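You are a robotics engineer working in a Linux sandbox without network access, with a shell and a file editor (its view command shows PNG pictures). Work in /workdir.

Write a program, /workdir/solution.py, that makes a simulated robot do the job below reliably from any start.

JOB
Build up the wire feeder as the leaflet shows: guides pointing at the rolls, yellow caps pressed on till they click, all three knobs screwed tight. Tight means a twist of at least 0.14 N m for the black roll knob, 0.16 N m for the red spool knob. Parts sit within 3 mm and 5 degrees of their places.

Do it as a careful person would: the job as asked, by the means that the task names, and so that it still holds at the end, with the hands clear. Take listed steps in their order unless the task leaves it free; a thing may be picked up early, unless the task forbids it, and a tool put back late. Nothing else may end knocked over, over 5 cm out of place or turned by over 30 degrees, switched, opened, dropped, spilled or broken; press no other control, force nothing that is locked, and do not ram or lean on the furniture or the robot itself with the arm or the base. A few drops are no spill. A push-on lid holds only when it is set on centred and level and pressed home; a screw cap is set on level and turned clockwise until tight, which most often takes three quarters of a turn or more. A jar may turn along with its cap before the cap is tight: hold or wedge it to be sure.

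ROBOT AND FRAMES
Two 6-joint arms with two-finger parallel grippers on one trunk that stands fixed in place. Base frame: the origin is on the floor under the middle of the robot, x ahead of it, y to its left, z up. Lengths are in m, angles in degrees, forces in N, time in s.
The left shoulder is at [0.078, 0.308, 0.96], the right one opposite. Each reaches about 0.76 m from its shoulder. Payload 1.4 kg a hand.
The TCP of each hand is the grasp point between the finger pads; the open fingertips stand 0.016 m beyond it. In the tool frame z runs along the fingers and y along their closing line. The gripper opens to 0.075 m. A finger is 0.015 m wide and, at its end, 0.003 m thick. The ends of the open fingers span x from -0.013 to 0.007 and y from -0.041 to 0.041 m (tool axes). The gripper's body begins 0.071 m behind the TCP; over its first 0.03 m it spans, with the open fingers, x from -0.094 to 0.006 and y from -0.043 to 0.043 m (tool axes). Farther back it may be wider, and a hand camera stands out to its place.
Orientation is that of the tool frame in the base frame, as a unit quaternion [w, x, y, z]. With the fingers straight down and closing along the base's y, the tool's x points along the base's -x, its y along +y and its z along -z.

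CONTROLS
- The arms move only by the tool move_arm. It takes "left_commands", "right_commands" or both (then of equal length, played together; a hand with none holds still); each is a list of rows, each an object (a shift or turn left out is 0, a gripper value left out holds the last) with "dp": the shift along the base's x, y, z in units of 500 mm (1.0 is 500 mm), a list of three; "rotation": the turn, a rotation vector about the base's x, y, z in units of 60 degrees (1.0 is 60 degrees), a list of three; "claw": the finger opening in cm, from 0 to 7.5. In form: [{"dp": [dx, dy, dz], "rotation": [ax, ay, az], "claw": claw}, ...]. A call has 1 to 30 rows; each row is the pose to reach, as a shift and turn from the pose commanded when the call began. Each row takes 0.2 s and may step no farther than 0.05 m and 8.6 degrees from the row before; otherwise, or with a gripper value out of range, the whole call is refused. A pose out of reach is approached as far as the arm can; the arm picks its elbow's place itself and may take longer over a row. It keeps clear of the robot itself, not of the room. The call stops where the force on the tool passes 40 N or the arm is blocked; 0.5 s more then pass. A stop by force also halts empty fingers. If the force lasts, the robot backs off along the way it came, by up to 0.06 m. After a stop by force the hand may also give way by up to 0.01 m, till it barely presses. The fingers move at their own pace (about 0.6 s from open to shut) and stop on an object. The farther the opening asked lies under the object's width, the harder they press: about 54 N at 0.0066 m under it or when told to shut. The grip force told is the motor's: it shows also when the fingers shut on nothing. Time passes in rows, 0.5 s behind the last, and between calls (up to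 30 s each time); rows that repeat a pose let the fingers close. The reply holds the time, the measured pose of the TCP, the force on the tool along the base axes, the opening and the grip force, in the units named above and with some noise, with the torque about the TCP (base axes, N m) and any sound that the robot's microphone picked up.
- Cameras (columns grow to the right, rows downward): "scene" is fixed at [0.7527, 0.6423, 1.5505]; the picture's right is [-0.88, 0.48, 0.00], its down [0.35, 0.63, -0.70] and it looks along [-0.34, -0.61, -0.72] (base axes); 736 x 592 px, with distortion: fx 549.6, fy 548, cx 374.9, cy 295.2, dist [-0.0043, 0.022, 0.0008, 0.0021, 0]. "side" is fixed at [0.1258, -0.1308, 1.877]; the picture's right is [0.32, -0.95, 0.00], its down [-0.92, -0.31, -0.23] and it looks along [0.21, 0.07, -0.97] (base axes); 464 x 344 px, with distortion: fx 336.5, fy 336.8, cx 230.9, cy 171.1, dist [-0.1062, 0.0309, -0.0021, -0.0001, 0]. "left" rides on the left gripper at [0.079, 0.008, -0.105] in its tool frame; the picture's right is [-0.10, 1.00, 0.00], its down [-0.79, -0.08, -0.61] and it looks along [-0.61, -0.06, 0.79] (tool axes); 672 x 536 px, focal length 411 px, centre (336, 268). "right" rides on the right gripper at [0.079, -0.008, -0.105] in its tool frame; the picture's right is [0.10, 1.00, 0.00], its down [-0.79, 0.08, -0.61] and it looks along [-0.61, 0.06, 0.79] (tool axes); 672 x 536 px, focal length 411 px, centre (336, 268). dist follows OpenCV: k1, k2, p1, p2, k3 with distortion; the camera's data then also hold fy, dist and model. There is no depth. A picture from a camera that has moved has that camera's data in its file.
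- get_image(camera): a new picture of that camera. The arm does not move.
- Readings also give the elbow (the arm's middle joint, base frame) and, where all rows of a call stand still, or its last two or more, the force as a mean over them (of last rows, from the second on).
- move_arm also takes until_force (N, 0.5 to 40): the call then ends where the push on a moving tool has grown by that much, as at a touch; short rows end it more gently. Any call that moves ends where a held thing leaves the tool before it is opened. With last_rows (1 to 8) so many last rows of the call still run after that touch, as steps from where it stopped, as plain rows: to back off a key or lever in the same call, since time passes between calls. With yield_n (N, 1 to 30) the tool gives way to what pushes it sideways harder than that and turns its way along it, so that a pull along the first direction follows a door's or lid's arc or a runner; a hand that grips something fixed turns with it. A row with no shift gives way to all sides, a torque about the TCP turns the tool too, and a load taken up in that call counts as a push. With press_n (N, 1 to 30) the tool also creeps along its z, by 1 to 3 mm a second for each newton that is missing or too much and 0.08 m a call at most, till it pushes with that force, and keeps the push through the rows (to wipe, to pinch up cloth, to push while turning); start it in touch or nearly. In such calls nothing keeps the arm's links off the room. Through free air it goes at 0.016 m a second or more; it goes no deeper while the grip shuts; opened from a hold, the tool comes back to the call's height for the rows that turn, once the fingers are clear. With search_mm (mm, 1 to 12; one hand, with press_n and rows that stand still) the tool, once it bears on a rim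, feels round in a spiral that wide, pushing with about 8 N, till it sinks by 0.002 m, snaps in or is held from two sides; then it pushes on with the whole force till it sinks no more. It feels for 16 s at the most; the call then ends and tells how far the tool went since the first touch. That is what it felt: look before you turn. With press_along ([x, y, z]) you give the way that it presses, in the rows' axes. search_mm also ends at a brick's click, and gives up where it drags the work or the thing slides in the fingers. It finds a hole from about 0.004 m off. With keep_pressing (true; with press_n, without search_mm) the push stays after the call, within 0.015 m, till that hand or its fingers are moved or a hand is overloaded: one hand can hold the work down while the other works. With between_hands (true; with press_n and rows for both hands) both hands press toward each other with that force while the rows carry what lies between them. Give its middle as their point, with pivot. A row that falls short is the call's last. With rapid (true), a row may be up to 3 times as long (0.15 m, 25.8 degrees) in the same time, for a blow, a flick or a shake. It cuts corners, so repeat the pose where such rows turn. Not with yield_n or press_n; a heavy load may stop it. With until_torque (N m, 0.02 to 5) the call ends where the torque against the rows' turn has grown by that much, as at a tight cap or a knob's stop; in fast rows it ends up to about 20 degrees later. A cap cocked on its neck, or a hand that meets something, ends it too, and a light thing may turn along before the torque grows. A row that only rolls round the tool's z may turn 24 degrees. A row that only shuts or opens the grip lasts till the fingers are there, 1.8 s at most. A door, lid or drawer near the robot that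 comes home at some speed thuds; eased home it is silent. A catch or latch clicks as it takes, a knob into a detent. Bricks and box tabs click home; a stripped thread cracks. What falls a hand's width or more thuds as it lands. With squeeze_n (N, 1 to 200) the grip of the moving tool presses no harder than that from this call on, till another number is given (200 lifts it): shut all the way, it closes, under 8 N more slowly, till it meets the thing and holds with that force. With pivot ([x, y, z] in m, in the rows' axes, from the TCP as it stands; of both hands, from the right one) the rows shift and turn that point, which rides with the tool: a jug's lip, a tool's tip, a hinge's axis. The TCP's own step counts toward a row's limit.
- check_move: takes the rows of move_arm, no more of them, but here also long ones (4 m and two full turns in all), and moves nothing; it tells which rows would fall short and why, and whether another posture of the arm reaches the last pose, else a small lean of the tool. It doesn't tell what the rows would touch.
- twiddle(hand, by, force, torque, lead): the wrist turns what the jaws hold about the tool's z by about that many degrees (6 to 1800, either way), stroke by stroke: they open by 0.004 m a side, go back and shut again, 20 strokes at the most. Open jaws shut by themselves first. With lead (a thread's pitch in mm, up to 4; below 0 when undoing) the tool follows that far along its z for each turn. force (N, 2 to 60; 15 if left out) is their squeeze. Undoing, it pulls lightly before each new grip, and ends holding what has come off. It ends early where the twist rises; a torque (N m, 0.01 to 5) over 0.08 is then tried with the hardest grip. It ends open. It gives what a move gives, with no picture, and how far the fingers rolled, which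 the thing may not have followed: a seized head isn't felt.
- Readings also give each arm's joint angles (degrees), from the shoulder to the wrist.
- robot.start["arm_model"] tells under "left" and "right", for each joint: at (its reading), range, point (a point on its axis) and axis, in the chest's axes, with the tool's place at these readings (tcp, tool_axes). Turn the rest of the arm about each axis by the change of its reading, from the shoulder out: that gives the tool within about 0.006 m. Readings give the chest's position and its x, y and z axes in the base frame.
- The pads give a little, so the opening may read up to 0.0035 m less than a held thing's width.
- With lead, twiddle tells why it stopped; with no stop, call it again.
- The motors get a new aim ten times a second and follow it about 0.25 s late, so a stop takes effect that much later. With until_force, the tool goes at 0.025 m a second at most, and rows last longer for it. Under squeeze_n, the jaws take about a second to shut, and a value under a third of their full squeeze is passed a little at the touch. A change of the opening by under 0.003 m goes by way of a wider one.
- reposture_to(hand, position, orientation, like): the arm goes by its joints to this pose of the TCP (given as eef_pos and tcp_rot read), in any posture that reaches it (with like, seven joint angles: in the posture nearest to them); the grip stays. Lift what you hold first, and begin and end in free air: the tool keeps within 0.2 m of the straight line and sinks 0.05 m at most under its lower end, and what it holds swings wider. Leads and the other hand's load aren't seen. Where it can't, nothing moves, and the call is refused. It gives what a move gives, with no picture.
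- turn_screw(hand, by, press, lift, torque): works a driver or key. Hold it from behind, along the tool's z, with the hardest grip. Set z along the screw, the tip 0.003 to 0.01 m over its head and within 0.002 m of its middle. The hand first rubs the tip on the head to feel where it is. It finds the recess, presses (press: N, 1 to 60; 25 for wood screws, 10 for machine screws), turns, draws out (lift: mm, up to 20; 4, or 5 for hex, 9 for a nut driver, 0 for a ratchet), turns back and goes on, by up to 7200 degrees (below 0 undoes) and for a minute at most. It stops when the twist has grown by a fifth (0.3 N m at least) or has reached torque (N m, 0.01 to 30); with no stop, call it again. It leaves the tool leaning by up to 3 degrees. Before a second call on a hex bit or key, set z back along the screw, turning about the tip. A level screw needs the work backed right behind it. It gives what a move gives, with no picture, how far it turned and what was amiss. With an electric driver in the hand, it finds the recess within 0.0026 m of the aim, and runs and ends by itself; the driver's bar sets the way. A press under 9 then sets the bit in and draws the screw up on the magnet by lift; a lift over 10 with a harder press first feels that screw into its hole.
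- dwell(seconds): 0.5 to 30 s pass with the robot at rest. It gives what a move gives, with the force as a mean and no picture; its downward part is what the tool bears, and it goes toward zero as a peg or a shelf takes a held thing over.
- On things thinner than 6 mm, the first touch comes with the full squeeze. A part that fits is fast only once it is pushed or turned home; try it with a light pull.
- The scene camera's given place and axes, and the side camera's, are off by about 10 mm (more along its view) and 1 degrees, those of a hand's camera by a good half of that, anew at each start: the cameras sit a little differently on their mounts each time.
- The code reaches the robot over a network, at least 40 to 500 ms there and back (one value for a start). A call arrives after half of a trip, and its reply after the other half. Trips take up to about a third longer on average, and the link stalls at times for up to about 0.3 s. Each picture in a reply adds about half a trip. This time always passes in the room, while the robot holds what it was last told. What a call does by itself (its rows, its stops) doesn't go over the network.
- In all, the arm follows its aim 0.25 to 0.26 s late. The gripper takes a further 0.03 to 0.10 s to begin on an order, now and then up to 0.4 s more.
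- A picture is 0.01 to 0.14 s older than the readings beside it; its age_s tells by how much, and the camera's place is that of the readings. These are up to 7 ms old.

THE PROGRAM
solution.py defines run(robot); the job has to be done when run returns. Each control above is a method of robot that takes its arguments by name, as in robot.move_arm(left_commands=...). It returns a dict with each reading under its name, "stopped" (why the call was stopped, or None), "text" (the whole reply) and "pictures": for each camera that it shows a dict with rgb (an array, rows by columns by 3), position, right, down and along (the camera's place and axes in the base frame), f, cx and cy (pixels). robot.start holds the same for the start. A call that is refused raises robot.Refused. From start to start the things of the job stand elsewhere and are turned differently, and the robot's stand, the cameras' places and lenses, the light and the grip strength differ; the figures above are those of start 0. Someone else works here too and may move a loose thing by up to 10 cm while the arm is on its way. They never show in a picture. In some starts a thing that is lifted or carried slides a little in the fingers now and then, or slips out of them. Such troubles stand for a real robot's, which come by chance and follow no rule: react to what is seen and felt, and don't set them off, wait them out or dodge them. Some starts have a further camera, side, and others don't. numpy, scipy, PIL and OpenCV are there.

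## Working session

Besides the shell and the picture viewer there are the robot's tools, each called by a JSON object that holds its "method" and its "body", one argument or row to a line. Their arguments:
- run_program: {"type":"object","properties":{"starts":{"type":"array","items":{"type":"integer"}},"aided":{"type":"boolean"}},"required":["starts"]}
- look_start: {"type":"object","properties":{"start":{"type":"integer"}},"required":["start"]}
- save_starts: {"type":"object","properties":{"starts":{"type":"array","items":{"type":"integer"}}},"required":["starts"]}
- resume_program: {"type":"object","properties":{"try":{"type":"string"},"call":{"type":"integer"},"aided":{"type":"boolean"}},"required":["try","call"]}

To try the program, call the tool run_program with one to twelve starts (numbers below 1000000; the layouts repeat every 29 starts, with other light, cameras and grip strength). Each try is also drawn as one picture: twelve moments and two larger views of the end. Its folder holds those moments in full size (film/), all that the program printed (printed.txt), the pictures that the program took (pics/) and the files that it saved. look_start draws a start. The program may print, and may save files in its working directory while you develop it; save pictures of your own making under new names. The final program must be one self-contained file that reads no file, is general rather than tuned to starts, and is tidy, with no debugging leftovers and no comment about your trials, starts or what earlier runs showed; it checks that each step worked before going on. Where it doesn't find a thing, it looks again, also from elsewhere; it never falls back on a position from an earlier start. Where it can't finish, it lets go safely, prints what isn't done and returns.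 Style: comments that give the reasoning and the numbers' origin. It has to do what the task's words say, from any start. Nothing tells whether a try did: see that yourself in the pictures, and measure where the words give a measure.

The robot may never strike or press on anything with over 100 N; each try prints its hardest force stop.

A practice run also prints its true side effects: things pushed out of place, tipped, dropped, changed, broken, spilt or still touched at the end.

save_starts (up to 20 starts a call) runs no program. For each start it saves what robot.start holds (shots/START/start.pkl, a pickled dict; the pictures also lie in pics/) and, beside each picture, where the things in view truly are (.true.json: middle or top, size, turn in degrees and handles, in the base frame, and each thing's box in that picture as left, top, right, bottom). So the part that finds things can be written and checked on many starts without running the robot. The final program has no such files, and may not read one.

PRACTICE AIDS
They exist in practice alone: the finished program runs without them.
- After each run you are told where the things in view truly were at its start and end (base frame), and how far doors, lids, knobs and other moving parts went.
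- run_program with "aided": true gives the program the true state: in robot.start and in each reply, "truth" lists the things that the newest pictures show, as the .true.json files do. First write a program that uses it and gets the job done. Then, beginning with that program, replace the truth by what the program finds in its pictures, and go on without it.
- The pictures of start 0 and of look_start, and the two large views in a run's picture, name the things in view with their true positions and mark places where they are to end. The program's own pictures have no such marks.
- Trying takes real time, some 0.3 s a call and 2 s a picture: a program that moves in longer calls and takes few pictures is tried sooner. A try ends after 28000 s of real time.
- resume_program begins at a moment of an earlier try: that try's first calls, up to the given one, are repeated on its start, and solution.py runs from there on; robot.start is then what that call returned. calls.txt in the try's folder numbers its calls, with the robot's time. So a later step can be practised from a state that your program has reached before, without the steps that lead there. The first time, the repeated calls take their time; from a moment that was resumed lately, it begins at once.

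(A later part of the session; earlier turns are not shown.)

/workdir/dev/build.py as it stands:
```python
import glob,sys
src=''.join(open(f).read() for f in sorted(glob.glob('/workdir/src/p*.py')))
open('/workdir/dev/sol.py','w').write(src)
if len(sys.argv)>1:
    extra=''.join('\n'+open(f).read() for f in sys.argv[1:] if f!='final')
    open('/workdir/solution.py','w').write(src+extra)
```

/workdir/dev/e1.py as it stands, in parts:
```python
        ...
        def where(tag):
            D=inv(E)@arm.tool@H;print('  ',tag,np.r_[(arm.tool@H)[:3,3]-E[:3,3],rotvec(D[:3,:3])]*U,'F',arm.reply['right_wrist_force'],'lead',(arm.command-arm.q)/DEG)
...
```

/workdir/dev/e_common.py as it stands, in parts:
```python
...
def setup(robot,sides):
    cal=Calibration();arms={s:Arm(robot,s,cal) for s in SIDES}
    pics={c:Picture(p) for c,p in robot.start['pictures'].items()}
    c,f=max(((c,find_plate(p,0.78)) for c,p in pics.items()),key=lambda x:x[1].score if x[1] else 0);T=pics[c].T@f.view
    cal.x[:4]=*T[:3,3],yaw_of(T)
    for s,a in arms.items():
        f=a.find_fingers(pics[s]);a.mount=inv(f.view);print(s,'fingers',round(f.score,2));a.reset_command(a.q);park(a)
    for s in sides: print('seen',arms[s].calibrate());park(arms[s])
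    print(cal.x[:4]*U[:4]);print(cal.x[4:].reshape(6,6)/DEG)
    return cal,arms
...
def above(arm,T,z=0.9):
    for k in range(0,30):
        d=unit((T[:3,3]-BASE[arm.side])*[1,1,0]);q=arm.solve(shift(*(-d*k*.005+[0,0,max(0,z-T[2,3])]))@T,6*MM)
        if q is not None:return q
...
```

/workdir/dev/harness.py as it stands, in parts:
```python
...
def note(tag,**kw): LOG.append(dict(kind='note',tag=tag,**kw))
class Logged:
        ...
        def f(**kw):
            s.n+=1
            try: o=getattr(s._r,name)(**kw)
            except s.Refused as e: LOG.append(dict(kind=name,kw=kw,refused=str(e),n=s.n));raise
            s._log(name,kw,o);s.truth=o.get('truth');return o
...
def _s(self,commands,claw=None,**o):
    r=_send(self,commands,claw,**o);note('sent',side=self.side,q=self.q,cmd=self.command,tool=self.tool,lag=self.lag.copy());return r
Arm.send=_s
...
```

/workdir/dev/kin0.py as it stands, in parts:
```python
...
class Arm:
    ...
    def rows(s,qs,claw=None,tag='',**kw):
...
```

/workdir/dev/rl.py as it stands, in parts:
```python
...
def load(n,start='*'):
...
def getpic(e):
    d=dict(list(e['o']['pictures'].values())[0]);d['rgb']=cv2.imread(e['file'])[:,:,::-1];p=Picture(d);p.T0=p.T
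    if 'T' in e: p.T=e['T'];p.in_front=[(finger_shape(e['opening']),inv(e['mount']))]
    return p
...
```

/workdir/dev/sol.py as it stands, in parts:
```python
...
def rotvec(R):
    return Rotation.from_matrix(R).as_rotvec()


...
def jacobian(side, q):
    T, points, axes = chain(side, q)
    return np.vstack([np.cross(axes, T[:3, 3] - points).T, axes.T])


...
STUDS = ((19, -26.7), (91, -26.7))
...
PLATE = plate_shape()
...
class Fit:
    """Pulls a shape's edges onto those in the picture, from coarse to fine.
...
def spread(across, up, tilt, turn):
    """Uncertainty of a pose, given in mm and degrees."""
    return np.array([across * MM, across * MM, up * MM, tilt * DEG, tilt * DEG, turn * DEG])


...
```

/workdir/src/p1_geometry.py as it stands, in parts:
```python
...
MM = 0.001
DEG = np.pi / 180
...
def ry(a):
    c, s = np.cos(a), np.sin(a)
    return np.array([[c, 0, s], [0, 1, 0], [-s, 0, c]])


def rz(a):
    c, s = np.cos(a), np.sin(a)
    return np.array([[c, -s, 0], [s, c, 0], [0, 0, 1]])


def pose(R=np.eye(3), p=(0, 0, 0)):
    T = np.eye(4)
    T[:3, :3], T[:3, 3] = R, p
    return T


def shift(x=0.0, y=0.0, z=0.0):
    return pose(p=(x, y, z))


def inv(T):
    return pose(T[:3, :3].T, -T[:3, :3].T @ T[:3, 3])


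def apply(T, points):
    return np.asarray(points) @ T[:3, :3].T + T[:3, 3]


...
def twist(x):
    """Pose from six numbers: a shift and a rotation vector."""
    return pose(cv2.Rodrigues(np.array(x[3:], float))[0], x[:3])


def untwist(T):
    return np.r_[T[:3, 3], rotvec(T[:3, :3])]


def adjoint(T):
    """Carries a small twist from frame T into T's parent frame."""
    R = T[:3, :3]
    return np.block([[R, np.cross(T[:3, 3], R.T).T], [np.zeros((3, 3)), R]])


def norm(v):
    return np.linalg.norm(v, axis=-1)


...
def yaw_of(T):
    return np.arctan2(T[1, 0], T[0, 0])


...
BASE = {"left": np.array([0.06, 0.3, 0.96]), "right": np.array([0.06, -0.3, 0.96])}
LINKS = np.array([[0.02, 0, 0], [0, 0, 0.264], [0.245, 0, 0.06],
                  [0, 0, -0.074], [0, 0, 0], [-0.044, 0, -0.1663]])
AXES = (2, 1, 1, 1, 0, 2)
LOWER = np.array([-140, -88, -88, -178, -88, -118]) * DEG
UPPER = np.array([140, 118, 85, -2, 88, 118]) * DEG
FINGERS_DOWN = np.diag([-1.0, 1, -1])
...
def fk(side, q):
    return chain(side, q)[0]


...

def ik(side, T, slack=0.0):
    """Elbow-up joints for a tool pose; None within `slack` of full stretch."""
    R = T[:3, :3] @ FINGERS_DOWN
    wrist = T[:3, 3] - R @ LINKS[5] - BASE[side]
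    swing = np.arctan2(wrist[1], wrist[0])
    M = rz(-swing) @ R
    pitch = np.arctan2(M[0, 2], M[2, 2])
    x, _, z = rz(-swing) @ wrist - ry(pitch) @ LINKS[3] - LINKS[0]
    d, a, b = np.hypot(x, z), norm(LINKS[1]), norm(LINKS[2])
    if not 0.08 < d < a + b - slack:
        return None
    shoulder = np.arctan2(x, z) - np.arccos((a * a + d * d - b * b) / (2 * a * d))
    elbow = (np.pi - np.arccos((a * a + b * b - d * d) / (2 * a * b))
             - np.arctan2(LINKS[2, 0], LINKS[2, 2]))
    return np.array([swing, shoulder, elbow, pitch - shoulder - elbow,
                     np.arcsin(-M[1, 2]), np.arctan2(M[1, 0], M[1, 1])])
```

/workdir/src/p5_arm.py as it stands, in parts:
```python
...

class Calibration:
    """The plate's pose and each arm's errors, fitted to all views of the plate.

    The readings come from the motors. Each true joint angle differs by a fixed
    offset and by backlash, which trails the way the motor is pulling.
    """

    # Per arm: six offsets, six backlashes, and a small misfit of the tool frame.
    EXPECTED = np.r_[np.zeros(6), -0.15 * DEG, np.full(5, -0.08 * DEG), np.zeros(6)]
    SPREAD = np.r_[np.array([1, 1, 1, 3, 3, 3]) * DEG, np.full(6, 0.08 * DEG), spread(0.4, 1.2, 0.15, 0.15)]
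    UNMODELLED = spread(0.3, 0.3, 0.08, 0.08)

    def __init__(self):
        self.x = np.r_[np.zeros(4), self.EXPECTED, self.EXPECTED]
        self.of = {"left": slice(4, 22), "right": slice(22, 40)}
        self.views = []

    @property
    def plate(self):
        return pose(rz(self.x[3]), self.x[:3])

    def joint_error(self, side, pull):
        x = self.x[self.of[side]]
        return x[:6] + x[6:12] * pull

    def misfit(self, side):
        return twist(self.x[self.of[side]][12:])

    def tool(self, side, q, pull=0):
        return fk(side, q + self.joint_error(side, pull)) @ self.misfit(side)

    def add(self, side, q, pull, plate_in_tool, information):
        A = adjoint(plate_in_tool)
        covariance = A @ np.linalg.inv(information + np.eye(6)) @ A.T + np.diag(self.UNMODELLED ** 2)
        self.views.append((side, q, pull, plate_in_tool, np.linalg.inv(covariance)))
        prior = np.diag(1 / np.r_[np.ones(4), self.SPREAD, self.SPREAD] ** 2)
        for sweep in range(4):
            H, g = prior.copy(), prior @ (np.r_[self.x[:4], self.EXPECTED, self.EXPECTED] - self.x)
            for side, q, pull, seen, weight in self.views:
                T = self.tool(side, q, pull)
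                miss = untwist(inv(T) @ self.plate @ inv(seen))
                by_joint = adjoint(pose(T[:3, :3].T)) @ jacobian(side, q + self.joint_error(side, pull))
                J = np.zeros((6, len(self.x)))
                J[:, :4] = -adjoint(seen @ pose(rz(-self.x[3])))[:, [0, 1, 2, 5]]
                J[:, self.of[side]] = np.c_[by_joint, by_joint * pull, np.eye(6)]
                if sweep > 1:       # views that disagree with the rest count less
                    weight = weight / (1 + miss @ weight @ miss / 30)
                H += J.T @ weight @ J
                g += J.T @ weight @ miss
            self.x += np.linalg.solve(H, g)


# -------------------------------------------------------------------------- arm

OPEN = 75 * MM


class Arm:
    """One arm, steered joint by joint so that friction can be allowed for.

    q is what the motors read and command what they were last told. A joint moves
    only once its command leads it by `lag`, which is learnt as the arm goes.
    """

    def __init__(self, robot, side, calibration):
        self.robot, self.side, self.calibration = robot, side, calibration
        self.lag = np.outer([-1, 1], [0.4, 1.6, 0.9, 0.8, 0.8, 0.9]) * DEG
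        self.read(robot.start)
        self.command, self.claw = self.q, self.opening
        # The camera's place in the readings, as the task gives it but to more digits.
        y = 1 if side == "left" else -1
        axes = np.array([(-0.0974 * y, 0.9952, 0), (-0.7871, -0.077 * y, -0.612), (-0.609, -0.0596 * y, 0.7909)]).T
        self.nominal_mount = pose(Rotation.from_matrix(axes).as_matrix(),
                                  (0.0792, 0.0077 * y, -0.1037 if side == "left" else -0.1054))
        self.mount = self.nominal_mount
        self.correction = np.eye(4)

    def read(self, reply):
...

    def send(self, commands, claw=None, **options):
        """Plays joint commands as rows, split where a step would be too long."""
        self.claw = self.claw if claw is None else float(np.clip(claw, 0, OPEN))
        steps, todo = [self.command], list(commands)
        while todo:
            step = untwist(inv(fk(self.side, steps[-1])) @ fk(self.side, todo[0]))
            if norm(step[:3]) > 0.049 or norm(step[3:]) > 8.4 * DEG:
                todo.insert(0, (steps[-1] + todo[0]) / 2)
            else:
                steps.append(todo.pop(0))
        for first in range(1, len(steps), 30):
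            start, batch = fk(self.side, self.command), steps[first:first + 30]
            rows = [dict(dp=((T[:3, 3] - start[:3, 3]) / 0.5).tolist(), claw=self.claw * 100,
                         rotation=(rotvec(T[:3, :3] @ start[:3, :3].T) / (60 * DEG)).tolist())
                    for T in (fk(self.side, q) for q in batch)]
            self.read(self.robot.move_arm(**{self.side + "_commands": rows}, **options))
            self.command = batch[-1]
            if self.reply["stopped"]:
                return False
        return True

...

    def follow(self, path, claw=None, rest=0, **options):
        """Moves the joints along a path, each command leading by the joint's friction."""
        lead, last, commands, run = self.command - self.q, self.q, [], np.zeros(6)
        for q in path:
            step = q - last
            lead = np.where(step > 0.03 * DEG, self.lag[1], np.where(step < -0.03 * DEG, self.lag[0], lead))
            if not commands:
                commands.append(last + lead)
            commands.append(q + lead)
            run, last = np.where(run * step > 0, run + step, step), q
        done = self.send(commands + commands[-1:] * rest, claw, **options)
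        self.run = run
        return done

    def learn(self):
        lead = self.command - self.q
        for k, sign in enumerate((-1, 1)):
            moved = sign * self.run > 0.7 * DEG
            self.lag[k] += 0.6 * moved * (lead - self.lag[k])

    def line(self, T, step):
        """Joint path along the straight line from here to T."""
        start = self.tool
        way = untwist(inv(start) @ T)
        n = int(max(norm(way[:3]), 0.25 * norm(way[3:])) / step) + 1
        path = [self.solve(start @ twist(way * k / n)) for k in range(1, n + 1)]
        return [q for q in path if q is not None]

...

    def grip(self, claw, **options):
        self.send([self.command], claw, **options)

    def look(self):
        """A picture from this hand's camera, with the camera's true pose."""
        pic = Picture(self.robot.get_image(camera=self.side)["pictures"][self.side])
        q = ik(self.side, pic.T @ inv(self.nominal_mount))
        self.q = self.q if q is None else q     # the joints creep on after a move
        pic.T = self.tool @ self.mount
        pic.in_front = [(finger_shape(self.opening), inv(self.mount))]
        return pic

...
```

```bash
cd /workdir/dev; python - <<'E'
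p='../src/p5_arm.py';s=open(p).read()
a=s.index('class Calibration');b=s.index('# -------------------------------------------------------------------------- arm')
s=s[:a]+'''class Calibration:
    """The plate's pose and each arm's errors, fitted to all views of the plate.

    The readings come from the motors. The true arm differs by a small fixed twist
    before each joint and at the tool (above all about the wrist's axes), and by
    backlash, which trails the way each motor is pulling.
    """

    UNMODELLED = spread(0.4, 0.4, 0.08, 0.08)

    def __init__(self):
        twists = np.tile(spread(1, 1, 0.15, 0.15), (7, 1))
        twists[0] = spread(4, 3, 0.5, 0.5)
        twists[range(6), np.add(AXES, 3)] = np.array([1, 1, 1, 3, 3, 3]) * DEG
        self.expected = np.r_[np.zeros(4), np.tile(np.r_[np.zeros(42), np.full(6, -0.1 * DEG)], 2)]
        self.spread = np.r_[np.ones(4), np.tile(np.r_[twists.ravel(), np.full(6, 0.06 * DEG)], 2)]
        self.x, self.views = self.expected.copy(), []
        self.of = {"left": slice(4, 52), "right": slice(52, 100)}
        self.unpack()

    def unpack(self):
        self.plate = pose(rz(self.x[3]), self.x[:3])
        self.twists = {side: [twist(x) for x in self.x[i][:42].reshape(7, 6)] for side, i in self.of.items()}
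        self.backlash = {side: self.x[i][42:] for side, i in self.of.items()}

    def frames(self, side, q):
        """The true frame before each joint, and last the tool's."""
        T, frames = shift(*BASE[side]), []
        for angle, axis, link, error in zip(q, AXES, LINKS, self.twists[side]):
            frames.append(T @ error)
            R = (rx, ry, rz)[axis](angle)
            T = frames[-1] @ pose(R, R @ link)
        return frames + [T @ pose(FINGERS_DOWN) @ self.twists[side][6]]

    def add(self, side, q, pull, plate_in_tool, information):
        A = adjoint(plate_in_tool)
        covariance = A @ np.linalg.inv(information + np.eye(6)) @ A.T + np.diag(self.UNMODELLED ** 2)
        self.views.append((side, q, pull, plate_in_tool, np.linalg.inv(covariance)))
        for sweep in range(4):
            H = np.diag(self.spread ** -2)
            g = H @ (np.r_[self.x[:4], self.expected[4:]] - self.x)
            for side, q, pull, seen, weight in self.views:
                frames = self.frames(side, q + self.backlash[side] * pull)
                miss = untwist(inv(frames[-1]) @ self.plate @ inv(seen))
                by_twist = np.hstack([adjoint(inv(frames[-1]) @ frame) for frame in frames])
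                J = np.zeros((6, len(self.x)))
                J[:, :4] = -adjoint(seen @ pose(rz(-self.x[3])))[:, [0, 1, 2, 5]]
                J[:, self.of[side]] = np.c_[by_twist, by_twist[:, 6 * np.arange(6) + AXES + 3] * pull]
                if sweep > 1:       # views that disagree with the rest count less
                    weight = weight / (1 + miss @ weight @ miss / 30)
                H += J.T @ weight @ J
                g += J.T @ weight @ miss
            self.x += np.linalg.solve(H, g)
            self.unpack()


'''+s[b:]
a=s.index('    @property\n    def tool');b=s.index('    def send')
s=s[:a]+'''    def tool_at(self, q):
        return self.correction @ self.calibration.frames(self.side, q)[-1]

    @property
    def joints(self):
        """The readings less the backlash."""
        return self.q + self.calibration.backlash[self.side] * self.pull

    @property
    def tool(self):
        """Where the tool truly is."""
        return self.tool_at(self.joints)

    def solve(self, T, slack=3 * MM, margin=0.0):
        """The joints at which the tool truly is at T; None if out of reach."""
        aim = T
        for _ in range(3):
            q, _ = ik(self.side, aim)
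            aim = T @ inv(self.tool_at(q)) @ fk(self.side, q)
        q, spare = ik(self.side, aim)
        return q if spare > slack and (q > LOWER + margin).all() and (q < UPPER - margin).all() else None

'''+s[b:]
a=s.index('    def follow');b=s.index('    def grip')
s=s[:a]+'''    def follow(self, path, claw=None, rest=0, **options):
        """Moves the joints along a path, each command leading by the joint's friction."""
        last, commands = self.joints, []
        lead = np.clip(self.command - last, -0.6 * self.friction, 0.6 * self.friction)
        for q in path:
            lead = np.where(np.abs(q - last) > 0.02 * DEG, np.sign(q - last) * self.friction, lead)
            commands += [q + lead] if commands else [last + lead, q + lead]
            last = q
        return self.send(commands + commands[-1:] * rest, claw, **options)

    def go(self, T, step=0.02, claw=None, rest=0):
        """Moves the tool along a straight line."""
        start = self.tool
        way = untwist(inv(start) @ T)
        path = [self.solve(start @ twist(way * s)) for s in eased(max(norm(way[:3]), 0.25 * norm(way[3:])) / step)]
        self.follow([q for q in path if q is not None], claw, rest)

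    def swing(self, q, claw=None, rest=0):
        start = self.joints
        self.follow([start + s * (q - start) for s in eased(np.abs(q - start).max() / (7 * DEG))], claw, rest)

'''+s[b:]
s=s.replace('''OPEN = 75 * MM

''','''OPEN = 75 * MM


def eased(steps):
    """Shares of a way, slowing at the end: an abrupt stop would overshoot."""
    shares = np.cumsum([1] * int(steps) + [0.6, 0.3, 0.1])
    return shares / shares[-1]

''')
s=s.replace("self.lag = np.outer([-1, 1], [0.4, 1.6, 0.9, 0.8, 0.8, 0.9]) * DEG","self.friction = np.array([0.45, 1.7, 0.8, 0.8, 0.8, 0.95]) * DEG")
s=s.replace('''        q = ik(self.side, pic.T @ inv(self.nominal_mount))
        self.q = self.q if q is None else q     # the joints creep on after a move
''','')
open(p,'w').write(s)
p='../src/p1_geometry.py';s=open(p).read()
s=s.replace('''def ik(side, T, slack=0.0):
    """Elbow-up joints for a tool pose; None within `slack` of full stretch."""''','''def ik(side, T):
    """Elbow-up joints nearest to a tool pose, and how much reach is left to spare."""''')
s=s.replace('''    if not 0.08 < d < a + b - slack:
        return None
''','''    spare, d = a + b - d, np.clip(d, 0.05, a + b - 1e-6)
''').replace("np.arctan2(M[1, 0], M[1, 1])])\n","np.arctan2(M[1, 0], M[1, 1])]), spare\n")
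open(p,'w').write(s)
s=open('harness.py').read().replace(",lag=self.lag.copy()","");open('harness.py','w').write(s)
s=open('e_common.py').read().replace("cal.x[:4]=*T[:3,3],yaw_of(T)","cal.x[:4]=*T[:3,3],yaw_of(T);cal.unpack()").replace("print(cal.x[4:].reshape(6,6)/DEG)","print([cal.backlash[s]/DEG for s in sides])");open('e_common.py','w').write(s)
E
cat > e2.py <<'E'
def run(robot):
    cal,arms=setup(robot,['right']);arm=arms['right'];rng=np.random.default_rng(0);f=arm.friction
    p=apply(cal.plate,np.r_[STUDS[1],70]*MM);b=np.arctan2(*(p-BASE['right'])[1::-1])
    for pitch in range(0,40,5):
        T=pose(rz(b)@ry(-pitch*DEG)@FINGERS_DOWN,p)
        if arm.solve(T,40*MM) is not None:break
    arm.swing(above(arm,T),claw=.04);arm.go(T,rest=2);arm.look();q0=arm.joints
    note('A')
    for k in (0,.15,.3,.6,.3,.15,0,-.15,-.3,-.6,-.3,-.15,0):
        arm.send([q0+k*f]*2)
        if abs(k)==.6:arm.look()
    arm.look();note('B')
    for it in range(40):
        q=arm.joints;A=rng.uniform(1.2,2.8,6)*rng.choice([-1,1],6)*f*[0,0,0,1,1,1]
        A=np.where(np.abs(q-q0)>1*DEG,-np.sign(q-q0)*np.abs(A),A);q[:3]=q0[:3]
        note('pulse',A=A);arm.send([q+A,q,q])
        if it<10:arm.look()
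    arm.look();note('C')
    for it in range(14):
        g=q0+rng.uniform(-.3,.3,6)*DEG*[0,0,0,1,1,1];m=np.array([0,0,0,1,1,1])
        note('wig',g=g);arm.send([g+m*(k*DEG+s*f) for k,s in((-1.5,-1),(-1.5,-1),(-.4,1),(0,1),(0,1),(0,1),(0,.5))])
    note('D');q=arm.joints;arm.send([q]*2);arm.look()
    for k in (1.2,1.5,1.8,2.1,2.4,2.7,3.0,-.3,-.6,-.9,-1.2,-1.5):
        arm.send([q+np.eye(6)[1]*k*DEG])
        if k in(3.0,-1.5):arm.look()
    note('E')
    for it in range(10):
        T2=shift(*rng.uniform(-.01,.01,2),0)@T;arm.go(shift(z=.03)@T2);note('goal',T=T2,q=arm.solve(T2));arm.go(T2,step=.01,rest=2)
E
python build.py e_common.py e2.py harness.py
```

```text
(no output)
```

{"method": "run_program", "body": {
  "starts": [0,1,4,12],
  "aided": true
}}

```text
start 0: the program ran to its end; ended at 194 s after 137 calls; force stops 0; side effects: none; picture: runs/013_start0/film.png
truly, at the start (base frame, m): white inlet guide middle [0.387, 0.125, 0.756], turned 122.0 degrees; green middle guide middle [0.524, 0.243, 0.756], turned -80.0 degrees; brass outlet guide middle [0.357, -0.275, 0.756], turned 112.0 degrees; brass pinion middle [0.393, -0.484, 0.75], turned 37.0 degrees; grey drive gear middle [0.361, 0.033, 0.75], turned -81.0 degrees; steel feed roll middle [0.366, 0.279, 0.746], turned 143.0 degrees; red pressure arm middle [0.584, 0.207, 0.752], turned -70.0 degrees; grey drive gear middle [0.367, -0.137, 0.75], turned -148.0 degrees; steel feed roll middle [0.51, -0.349, 0.746], turned 107.0 degrees; red pressure arm middle [0.623, -0.396, 0.752], turned 53.0 degrees; blue wire spool middle [0.705, 0.309, 0.762], turned -89.0 degrees; black roll knob middle [0.467, 0.391, 0.751], turned -84.0 degrees; yellow pivot cap middle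 [0.436, 0.313, 0.748], turned -141.0 degrees; black roll knob middle [0.519, -0.56, 0.751], turned -34.0 degrees; yellow pivot cap middle [0.401, -0.419, 0.748], turned -5.0 degrees; red spool knob middle [0.471, -0.446, 0.75], turned 103.0 degrees
truly, at the end (base frame, m): white inlet guide middle [0.387, 0.125, 0.756], turned 122.0 degrees; green middle guide middle [0.524, 0.243, 0.756], turned -80.0 degrees; brass outlet guide middle [0.357, -0.275, 0.756], turned 112.0 degrees; brass pinion middle [0.393, -0.484, 0.75], turned 37.0 degrees; grey drive gear middle [0.361, 0.033, 0.75], turned -81.0 degrees; steel feed roll middle [0.366, 0.279, 0.746], turned 143.0 degrees; red pressure arm middle [0.584, 0.207, 0.752], turned -70.0 degrees; grey drive gear middle [0.367, -0.137, 0.75], turned -148.0 degrees; steel feed roll middle [0.51, -0.349, 0.746], turned 107.0 degrees; red pressure arm middle [0.623, -0.396, 0.752], turned 53.0 degrees; blue wire spool middle [0.705, 0.309, 0.762], turned -89.0 degrees; black roll knob middle [0.467, 0.391, 0.751], turned -84.0 degrees; yellow pivot cap middle [0.436, 0.313, 0.748], turned -141.0 degrees; black roll knob middle [0.519, -0.56, 0.751], turned -34.0 degrees; yellow pivot cap middle [0.401, -0.419, 0.748], turned -5.0 degrees; red spool knob middle [0.471, -0.446, 0.75], turned 103.0 degrees
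left fingers 0.94
right fingers 0.97
seen 6
[507.7  -46.38 776.75 -89.36]
[array([-0.16, -0.1 , -0.08, -0.1 , -0.05, -0.1 ])]
calls 137 real 183 cpu 3

start 1: the program ran to its end; ended at 190 s after 137 calls; force stops 0; side effects: none; picture: runs/013_start1/film.png
truly, at the start (base frame, m): white inlet guide middle [0.325, 0.215, 0.756], turned 60.0 degrees; green middle guide middle [0.367, 0.272, 0.756], turned 44.0 degrees; brass outlet guide middle [0.314, -0.27, 0.756], turned 32.0 degrees; brass pinion middle [0.566, -0.518, 0.75], turned -15.0 degrees; grey drive gear middle [0.299, 0.003, 0.75], turned 144.0 degrees; steel feed roll middle [0.382, 0.178, 0.746], turned -23.0 degrees; red pressure arm middle [0.478, 0.193, 0.752], turned 93.0 degrees; grey drive gear middle [0.505, -0.329, 0.75], turned 172.0 degrees; steel feed roll middle [0.385, -0.354, 0.746], turned 122.0 degrees; red pressure arm middle [0.316, -0.373, 0.752], turned 73.0 degrees; blue wire spool middle [0.447, 0.413, 0.762], turned 11.0 degrees; black roll knob middle [0.548, 0.26, 0.751], turned 171.0 degrees; yellow pivot cap middle [0.35, 0.369, 0.748], turned 123.0 degrees; black roll knob middle [0.448, -0.515, 0.751], turned 5.0 degrees; yellow pivot cap middle [0.418, -0.409, 0.748], turned -97.0 degrees; red spool knob middle [0.61, -0.374, 0.75], turned -143.0 degrees
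truly, at the end (base frame, m): white inlet guide middle [0.325, 0.215, 0.756], turned 60.0 degrees; green middle guide middle [0.367, 0.272, 0.756], turned 44.0 degrees; brass outlet guide middle [0.314, -0.27, 0.756], turned 32.0 degrees; brass pinion middle [0.566, -0.518, 0.75], turned -15.0 degrees; grey drive gear middle [0.299, 0.003, 0.75], turned 144.0 degrees; steel feed roll middle [0.382, 0.178, 0.746], turned -23.0 degrees; red pressure arm middle [0.478, 0.193, 0.752], turned 93.0 degrees; grey drive gear middle [0.505, -0.329, 0.75], turned 172.0 degrees; steel feed roll middle [0.385, -0.354, 0.746], turned 122.0 degrees; red pressure arm middle [0.316, -0.373, 0.752], turned 73.0 degrees; blue wire spool middle [0.447, 0.413, 0.762], turned 11.0 degrees; black roll knob middle [0.548, 0.26, 0.751], turned 171.0 degrees; yellow pivot cap middle [0.35, 0.369, 0.748], turned 123.0 degrees; black roll knob middle [0.448, -0.515, 0.751], turned 5.0 degrees; yellow pivot cap middle [0.418, -0.409, 0.748], turned -97.0 degrees; red spool knob middle [0.61, -0.374, 0.75], turned -143.0 degrees
left fingers 0.93
right fingers 0.91
seen 6
[444.26 -46.74 778.89 -89.69]
[array([-0.18, -0.11, -0.04, -0.17, -0.06, -0.08])]
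calls 137 real 181 cpu 3

start 4: the program ran to its end; ended at 183 s after 137 calls; force stops 0; side effects: none; picture: runs/013_start4/film.png
truly, at the start (base frame, m): white inlet guide middle [0.476, 0.266, 0.756], turned -168.0 degrees; green middle guide middle [0.441, 0.318, 0.756], turned 123.0 degrees; brass outlet guide middle [0.405, -0.15, 0.756], turned 70.0 degrees; brass pinion middle [0.481, -0.227, 0.75], turned -66.0 degrees; grey drive gear middle [0.421, 0.052, 0.75], turned 10.0 degrees; steel feed roll middle [0.456, 0.38, 0.746], turned 159.0 degrees; red pressure arm middle [0.653, 0.145, 0.752], turned -89.0 degrees; grey drive gear middle [0.455, -0.414, 0.75], turned -95.0 degrees; steel feed roll middle [0.517, -0.29, 0.746], turned -103.0 degrees; red pressure arm middle [0.744, -0.462, 0.752], turned 97.0 degrees; blue wire spool middle [0.699, 0.294, 0.762], turned 168.0 degrees; black roll knob middle [0.573, 0.479, 0.751], turned -136.0 degrees; yellow pivot cap middle [0.457, 0.491, 0.748], turned 126.0 degrees; black roll knob middle [0.662, -0.429, 0.751], turned -176.0 degrees; yellow pivot cap middle [0.52, -0.396, 0.748], turned -155.0 degrees; red spool knob middle [0.578, -0.382, 0.75], turned 18.0 degrees
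truly, at the end (base frame, m): white inlet guide middle [0.476, 0.266, 0.756], turned -168.0 degrees; green middle guide middle [0.441, 0.318, 0.756], turned 123.0 degrees; brass outlet guide middle [0.405, -0.15, 0.756], turned 70.0 degrees; brass pinion middle [0.481, -0.227, 0.75], turned -66.0 degrees; grey drive gear middle [0.421, 0.052, 0.75], turned 10.0 degrees; steel feed roll middle [0.456, 0.38, 0.746], turned 159.0 degrees; red pressure arm middle [0.653, 0.145, 0.752], turned -89.0 degrees; grey drive gear middle [0.455, -0.414, 0.75], turned -95.0 degrees; steel feed roll middle [0.517, -0.29, 0.746], turned -103.0 degrees; red pressure arm middle [0.744, -0.462, 0.752], turned 97.0 degrees; blue wire spool middle [0.699, 0.294, 0.762], turned 168.0 degrees; black roll knob middle [0.573, 0.479, 0.751], turned -136.0 degrees; yellow pivot cap middle [0.457, 0.491, 0.748], turned 126.0 degrees; black roll knob middle [0.662, -0.429, 0.751], turned -176.0 degrees; yellow pivot cap middle [0.52, -0.396, 0.748], turned -155.0 degrees; red spool knob middle [0.578, -0.382, 0.75], turned 18.0 degrees
left fingers 0.96
right fingers 0.94
seen 6
[549.42   3.99 778.77 -89.7 ]
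[array([-0.16, -0.09, -0.06, -0.07, -0.1 , -0.09])]
calls 137 real 174 cpu 3

start 12: the program ran to its end; ended at 190 s after 137 calls; force stops 0; side effects: none; picture: runs/013_start12/film.png
truly, at the start (base frame, m): white inlet guide middle [0.379, 0.107, 0.756], turned -12.0 degrees; green middle guide middle [0.398, 0.155, 0.756], turned -124.0 degrees; brass outlet guide middle [0.324, -0.259, 0.756], turned -31.0 degrees; brass pinion middle [0.601, -0.477, 0.75], turned -158.0 degrees; grey drive gear middle [0.597, -0.04, 0.75], turned 176.0 degrees; steel feed roll middle [0.54, 0.144, 0.746], turned -102.0 degrees; red pressure arm middle [0.364, 0.354, 0.752], turned -22.0 degrees; grey drive gear middle [0.493, -0.33, 0.75], turned 81.0 degrees; steel feed roll middle [0.425, -0.328, 0.746], turned 64.0 degrees; red pressure arm middle [0.581, -0.231, 0.752], turned 70.0 degrees; blue wire spool middle [0.581, 0.253, 0.762], turned 151.0 degrees; black roll knob middle [0.477, 0.331, 0.751], turned -147.0 degrees; yellow pivot cap middle [0.423, 0.223, 0.748], turned 142.0 degrees; black roll knob middle [0.393, -0.518, 0.751], turned -172.0 degrees; yellow pivot cap middle [0.387, -0.414, 0.748], turned -170.0 degrees; red spool knob middle [0.664, -0.365, 0.75], turned -169.0 degrees
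truly, at the end (base frame, m): white inlet guide middle [0.379, 0.107, 0.756], turned -12.0 degrees; green middle guide middle [0.398, 0.155, 0.756], turned -124.0 degrees; brass outlet guide middle [0.324, -0.259, 0.756], turned -31.0 degrees; brass pinion middle [0.601, -0.477, 0.75], turned -158.0 degrees; grey drive gear middle [0.597, -0.04, 0.75], turned 176.0 degrees; steel feed roll middle [0.54, 0.144, 0.746], turned -102.0 degrees; red pressure arm middle [0.364, 0.354, 0.752], turned -22.0 degrees; grey drive gear middle [0.493, -0.33, 0.75], turned 81.0 degrees; steel feed roll middle [0.425, -0.328, 0.746], turned 64.0 degrees; red pressure arm middle [0.581, -0.231, 0.752], turned 70.0 degrees; blue wire spool middle [0.581, 0.253, 0.762], turned 151.0 degrees; black roll knob middle [0.477, 0.331, 0.751], turned -147.0 degrees; yellow pivot cap middle [0.423, 0.223, 0.748], turned 142.0 degrees; black roll knob middle [0.393, -0.518, 0.751], turned -172.0 degrees; yellow pivot cap middle [0.387, -0.414, 0.748], turned -170.0 degrees; red spool knob middle [0.664, -0.365, 0.75], turned -169.0 degrees
left fingers 0.96
right fingers 0.93
seen 6
[ 447.47 -104.5   782.81  -90.43]
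[array([-0.17, -0.12, -0.04, -0.16, -0.07, -0.08])]
calls 137 real 179 cpu 3
```

```bash
cd /workdir/dev; cat > t.py <<'E'
from rl import *
for st in (0,1,4,12):
    L,P=load(13,st);sec=None;rows={k:[] for k in 'ABCDE'};prev=None;T0=None
    for i,e in enumerate(L):
        t=e.get('tag')
        if t in rows: sec=t
        elif t in('pulse','wig','goal'): cur=e
        elif t=='sent':
            if sec: rows[sec].append(dict(e,prev=prev,cur=cur if sec in'BC' or sec=='E' and L[i-2].get('tag')=='goal' else None))
            prev=e
        elif e['kind']=='get_image':
            pic=getpic(e);f=Fit(pic,PLATE,inv(pic.T)@e['plate'],spread(3,3,1,1),(4,2,1,.7));T=e['plate']@inv(f.view)@inv(e['mount'])
            if sec is None:T0=T;q0=e['q']
            else:
                d=np.r_[T[:3,3]-T0[:3,3],rotvec(T[:3,:3]@T0[:3,:3].T)];R=adjoint(pose(rz(-q0[0])));rows[sec][-1]['true']=R@d*U;rows[sec][-1]['read']=R@jacobian('right',q0)@(e['q']-q0)*U
    print('START',st,q0/DEG)
    if st in(0,1):
        for r in rows['A']: print('A',(r['cmd']-q0)[1]/DEG//.01/100,(r['q']-q0)/DEG,r.get('true',''))
        for r in rows['D']: print('D',(r['cmd']-r['q'])[1]/DEG//.01/100,(r['q']-rows['D'][0]['q'])/DEG,(r['true']-r['read'])[:3] if 'true' in r else '')
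    print('true-read',np.std([r['true']-r['read'] for r in rows['B'] if 'true' in r],0),'others',np.std([r['q']/DEG for r in rows['B']],0)[:3])
    for j in (3,4,5):
        D=np.array(sorted((r['cur']['A'][j]/DEG,(r['q']-r['prev']['q'])[j]/DEG) for r in rows['B']))
        if st==0: print(j,' '.join(f'{a:.1f}:{b:.2f}' for a,b in D))
        for s in(-1,1):
            d=D[s*D[:,0]>0]*s;m=d[d[:,1]>.12];c=np.polyfit(m[:,0],m[:,1],1);print(f'  j{j} {s} slope {c[0]:.2f} thr {-c[1]/c[0]:.2f} sd {(np.polyval(c,m[:,0])-m[:,1]).std():.2f}',end='')
        print()
    W=np.array([(r['q']-r['cur']['g'])/DEG for r in rows['C']]);print('wig',W.mean(0),W.std(0))
    W=np.array([(r['cmd']-r['q'])/DEG for r in rows['E'] if r['cur']]);E=np.array([untwist(inv(r['cur']['T'])@r['tool'])*U for r in rows['E'] if r['cur']]);print('go',np.abs(W).mean(0),np.abs(W).std(0),E.mean(0),E.std(0))
E
python t.py
```

```text
START 0 [ 21.16  51.07 -29.03 -24.51  -1.03  -4.1 ]
A -0.1 [-0.15 -0.04  0.04  0.    0.03 -0.1 ] 
A 0.15 [-0.06  0.03 -0.07  0.21  0.02 -0.1 ] 
A 0.41 [-0.04  0.04 -0.07  0.31  0.04 -0.1 ] 
A 0.92 [ 0.01  0.03  0.    0.28  0.12 -0.09] [-0.91  0.08 -0.03 -0.    0.24  0.02]
A 0.41 [-0.    0.05 -0.06  0.31  0.1  -0.09] 
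A 0.15 [-0.02 -0.02  0.04  0.2   0.04 -0.11] 
A -0.1 [-0.14  0.04 -0.08  0.29  0.03 -0.1 ] 
A -0.36 [-0.17  0.02 -0.07  0.23  0.03 -0.1 ] 
A -0.61 [-0.14  0.   -0.08  0.22  0.02 -0.19] 
A -1.12 [-0.29 -0.04 -0.06  0.2   0.02 -0.11] [-0.77  0.09  0.06  0.    0.2   0.02]
A -0.61 [-0.26 -0.07 -0.01  0.17  0.03 -0.2 ] 
A -0.36 [-0.24 -0.04 -0.06  0.2   0.04 -0.11] 
A -0.1 [-0.14  0.01 -0.11  0.28  0.03 -0.1 ] [-0.59  0.03  0.25  0.01  0.17  0.01]
D 0.04 [0. 0. 0. 0. 0. 0.] [ 0.19  1.1  -0.33]
D 1.19 [ 0.1   0.05 -0.02  0.01 -0.09 -0.01] 
D 1.47 [ 0.    0.07 -0.02  0.   -0.08 -0.01] 
D 1.39 [ 0.07  0.45 -0.04 -0.01 -0.08 -0.01] 
D 1.67 [ 0.13  0.47 -0.03 -0.01 -0.09 -0.  ] 
D 1.68 [ 0.13  0.76 -0.03 -0.01 -0.09 -0.01] 
D 1.78 [ 0.1   0.97 -0.04 -0.02 -0.09  0.  ] 
D 1.35 [ 0.02  1.69 -0.11  0.1  -0.08 -0.01] [-0.04  1.14 -0.18]
D -1.75 [ 0.01  1.49  0.08 -0.02  0.   -0.  ] 
D -2.01 [ 0.07  1.45  0.09 -0.08 -0.07 -0.01] 
D -2.33 [ 0.05  1.47 -0.    0.02 -0.07 -0.01] 
D -2.49 [ 0.02  1.33  0.04 -0.03  0.   -0.  ] 
D -2.12 [ 0.09  0.67  0.09 -0.09 -0.1  -0.01] [0.27 0.64 0.06]
true-read [0.1  0.32 0.12 0.03 0.03 0.08] others [0.04 0.03 0.04]
3 -2.2:-0.37 -2.1:-0.54 -2.0:-0.50 -2.0:-0.20 -2.0:-0.46 -2.0:-0.16 -1.9:-0.26 -1.9:-0.18 -1.8:-0.27 -1.8:0.05 -1.6:-0.31 -1.5:-0.08 -1.5:-0.10 -1.5:-0.02 -1.4:-0.06 -1.4:-0.19 -1.4:-0.30 -1.4:-0.01 -1.2:-0.15 -1.1:0.00 -1.1:-0.03 -1.1:-0.09 1.0:-0.06 1.0:0.02 1.1:0.13 1.1:0.01 1.2:0.22 1.2:0.13 1.2:0.19 1.3:0.00 1.4:0.08 1.8:0.17 1.8:0.27 1.8:0.49 2.0:0.47 2.1:0.69 2.1:0.29 2.1:0.24 2.1:0.77 2.2:0.55
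  j3 -1 slope 0.23 thr 0.51 sd 0.11  j3 1 slope 0.36 thr 0.76 sd 0.15
4 -2.2:-0.39 -2.1:-0.30 -2.1:-0.42 -2.0:-0.28 -2.0:-0.38 -1.9:-0.11 -1.8:-0.27 -1.7:-0.16 -1.7:-0.09 -1.7:-0.10 -1.6:-0.10 -1.6:-0.01 -1.5:-0.11 -1.5:-0.20 -1.5:-0.11 -1.5:-0.11 -1.5:-0.20 -1.4:-0.12 -1.4:-0.11 -1.1:-0.01 -1.0:0.08 1.1:0.01 1.2:-0.01 1.3:0.10 1.3:0.02 1.3:0.11 1.4:0.02 1.4:0.07 1.6:0.08 1.7:0.18 1.8:0.29 1.8:0.09 1.9:0.29 1.9:0.29 2.0:0.32 2.0:0.30 2.1:0.31 2.1:0.29 2.1:0.29 2.2:0.40
  j4 -1 slope 0.27 thr 0.82 sd 0.05  j4 1 slope 0.24 thr 0.74 sd 0.03
5 -2.7:-0.41 -2.6:-0.60 -2.6:-0.50 -2.6:-0.41 -2.5:-0.40 -2.4:-0.48 -2.3:-0.40 -2.2:-0.30 -2.0:-0.30 -2.0:-0.21 -2.0:-0.20 -2.0:-0.20 -2.0:-0.20 -1.8:-0.18 -1.7:-0.10 -1.6:0.00 -1.3:0.01 -1.3:0.01 -1.2:-0.00 -1.2:-0.10 -1.2:-0.10 1.2:0.10 1.2:0.09 1.3:0.01 1.4:-0.00 1.4:-0.01 1.5:0.19 1.5:0.11 1.6:0.21 1.7:0.21 2.1:0.39 2.2:0.39 2.2:0.39 2.2:0.41 2.2:0.51 2.5:0.50 2.5:0.59 2.5:0.39 2.6:0.51 2.6:0.60
  j5 -1 slope 0.40 thr 1.41 sd 0.05  j5 1 slope 0.33 thr 0.95 sd 0.05
wig [-0.03  0.03  0.05  0.13 -0.01  0.05] [0.05 0.03 0.08 0.25 0.1  0.13]
go [0.33 1.36 0.96 0.88 0.63 0.75] [0.11 0.19 0.35 0.32 0.1  0.2 ] [ 0.19  0.72  0.92 -0.04  0.2  -0.09] [0.62 0.54 1.42 0.07 0.18 0.1 ]
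START 1 [ 24.39  41.33 -12.21 -30.32  -0.1   -0.31]
A -0.11 [-0.17 -0.11 -0.02  0.19  0.11 -0.1 ] 
A 0.14 [-0.1  -0.07 -0.02  0.22  0.1  -0.09] 
A 0.4 [-0.11 -0.04 -0.07  0.16  0.11 -0.09] 
A 0.91 [-0.02 -0.01 -0.03  0.18  0.2  -0.09] [-0.16  0.22 -0.2  -0.03 -0.03  0.02]
A 0.4 [-0.06 -0.04 -0.01  0.21  0.11 -0.09] 
A 0.14 [-0.18 -0.04 -0.01  0.21  0.12 -0.1 ] 
A -0.11 [-0.19 -0.04 -0.04  0.18  0.11 -0.09] 
A -0.37 [-0.23 -0.09 -0.02  0.07  0.09 -0.09] 
A -0.62 [-0.28 -0.1  -0.04  0.16  0.11 -0.1 ] 
A -1.13 [-0.31 -0.11 -0.1   0.1   0.   -0.2 ] [-0.13  0.3  -0.19 -0.03 -0.03  0.02]
A -0.62 [-0.31 -0.1  -0.1   0.1   0.09 -0.09] 
A -0.37 [-0.21 -0.08 -0.09  0.1   0.09 -0.09] 
A -0.11 [-0.2  -0.08 -0.07  0.12  0.1  -0.09] [-0.04  0.21 -0.07 -0.01 -0.03  0.03]
D 0.05 [0. 0. 0. 0. 0. 0.] [ 0.07  1.8  -1.07]
D 1.17 [ 0.02  0.09 -0.02 -0.01  0.01 -0.  ] 
D 1.47 [ 0.04  0.08  0.05 -0.05  0.02 -0.01] 
D 1.31 [-0.07  0.55 -0.02  0.02  0.11 -0.01] 
D 1.58 [-0.08  0.57 -0.03 -0.01  0.11 -0.01] 
D 1.5 [-0.03  0.96 -0.    0.02  0.12 -0.  ] 
D 1.39 [-0.05  1.37 -0.01  0.    0.12  0.  ] 
D 1.68 [ 0.01  1.37  0.01 -0.07  0.11 -0.  ] [-0.02  1.37 -0.05]
D -1.44 [-0.07  1.2  -0.01  0.09  0.11 -0.01] 
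D -1.72 [ 0.03  1.17 -0.03  0.09  0.02 -0.01] 
D -1.93 [-0.02  1.09 -0.01 -0.01  0.03 -0.02] 
D -2.09 [ 0.02  0.95 -0.03  0.1   0.   -0.  ] 
D -2.32 [-0.03  0.87 -0.01  0.11  0.02 -0.  ] [ 0.26  1.9  -1.82]
true-read [0.32 0.36 0.08 0.05 0.08 0.06] others [0.05 0.02 0.03]
  j3 -1 slope 0.33 thr 0.98 sd 0.08  j3 1 slope 0.13 thr 0.17 sd 0.07
  j4 -1 slope 0.19 thr 0.43 sd 0.07  j4 1 slope 0.26 thr 0.69 sd 0.04
  j5 -1 slope 0.30 thr 1.09 sd 0.05  j5 1 slope 0.35 thr 1.14 sd 0.08
wig [-0.02  0.01 -0.06 -0.08  0.09  0.13] [0.03 0.02 0.02 0.18 0.09 0.09]
go [0.44 1.19 0.91 0.89 0.56 0.73] [0.14 0.12 0.18 0.11 0.12 0.17] [ 1.03 -0.52  1.92 -0.08  0.51  0.18] [0.49 1.45 0.7  0.11 0.09 0.24]
START 4 [ 24.62  48.86 -26.03 -43.01  -0.8    0.19]
true-read [0.09 0.29 0.11 0.05 0.02 0.06] others [0.05 0.02 0.12]
  j3 -1 slope -0.01 thr 39.26 sd 0.18  j3 1 slope 0.38 thr 0.73 sd 0.20
  j4 -1 slope 0.18 thr 0.70 sd 0.03  j4 1 slope 0.24 thr 0.90 sd 0.07
  j5 -1 slope 0.34 thr 1.34 sd 0.05  j5 1 slope 0.49 thr 1.43 sd 0.04
wig [-0.02  0.03  0.05  0.   -0.14 -0.02] [0.06 0.02 0.07 0.21 0.12 0.09]
go [0.38 1.59 0.75 0.87 0.7  0.89] [0.13 0.23 0.41 0.27 0.16 0.16] [ 0.66 -0.44  0.02  0.01  0.15  0.01] [0.75 1.12 0.83 0.09 0.1  0.16]
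START 12 [ 16.39  37.16  -4.63 -33.5    1.1   -2.29]
true-read [0.13 0.45 0.13 0.05 0.04 0.08] others [0.07 0.02 0.04]
  j3 -1 slope 0.07 thr -1.97 sd 0.08  j3 1 slope 0.54 thr 1.10 sd 0.10
  j4 -1 slope 0.29 thr 0.81 sd 0.05  j4 1 slope 0.30 thr 0.84 sd 0.06
  j5 -1 slope 0.37 thr 1.15 sd 0.06  j5 1 slope 0.40 thr 1.19 sd 0.08
wig [ 0.01  0.08 -0.07  0.11  0.1   0.13] [0.07 0.02 0.04 0.16 0.1  0.13]
go [0.29 1.06 1.   0.87 0.41 0.63] [0.06 0.12 0.19 0.15 0.13 0.17] [ 0.56 -0.1   2.24  0.01  0.5   0.04] [0.47 0.7  0.45 0.14 0.1  0.17]
```

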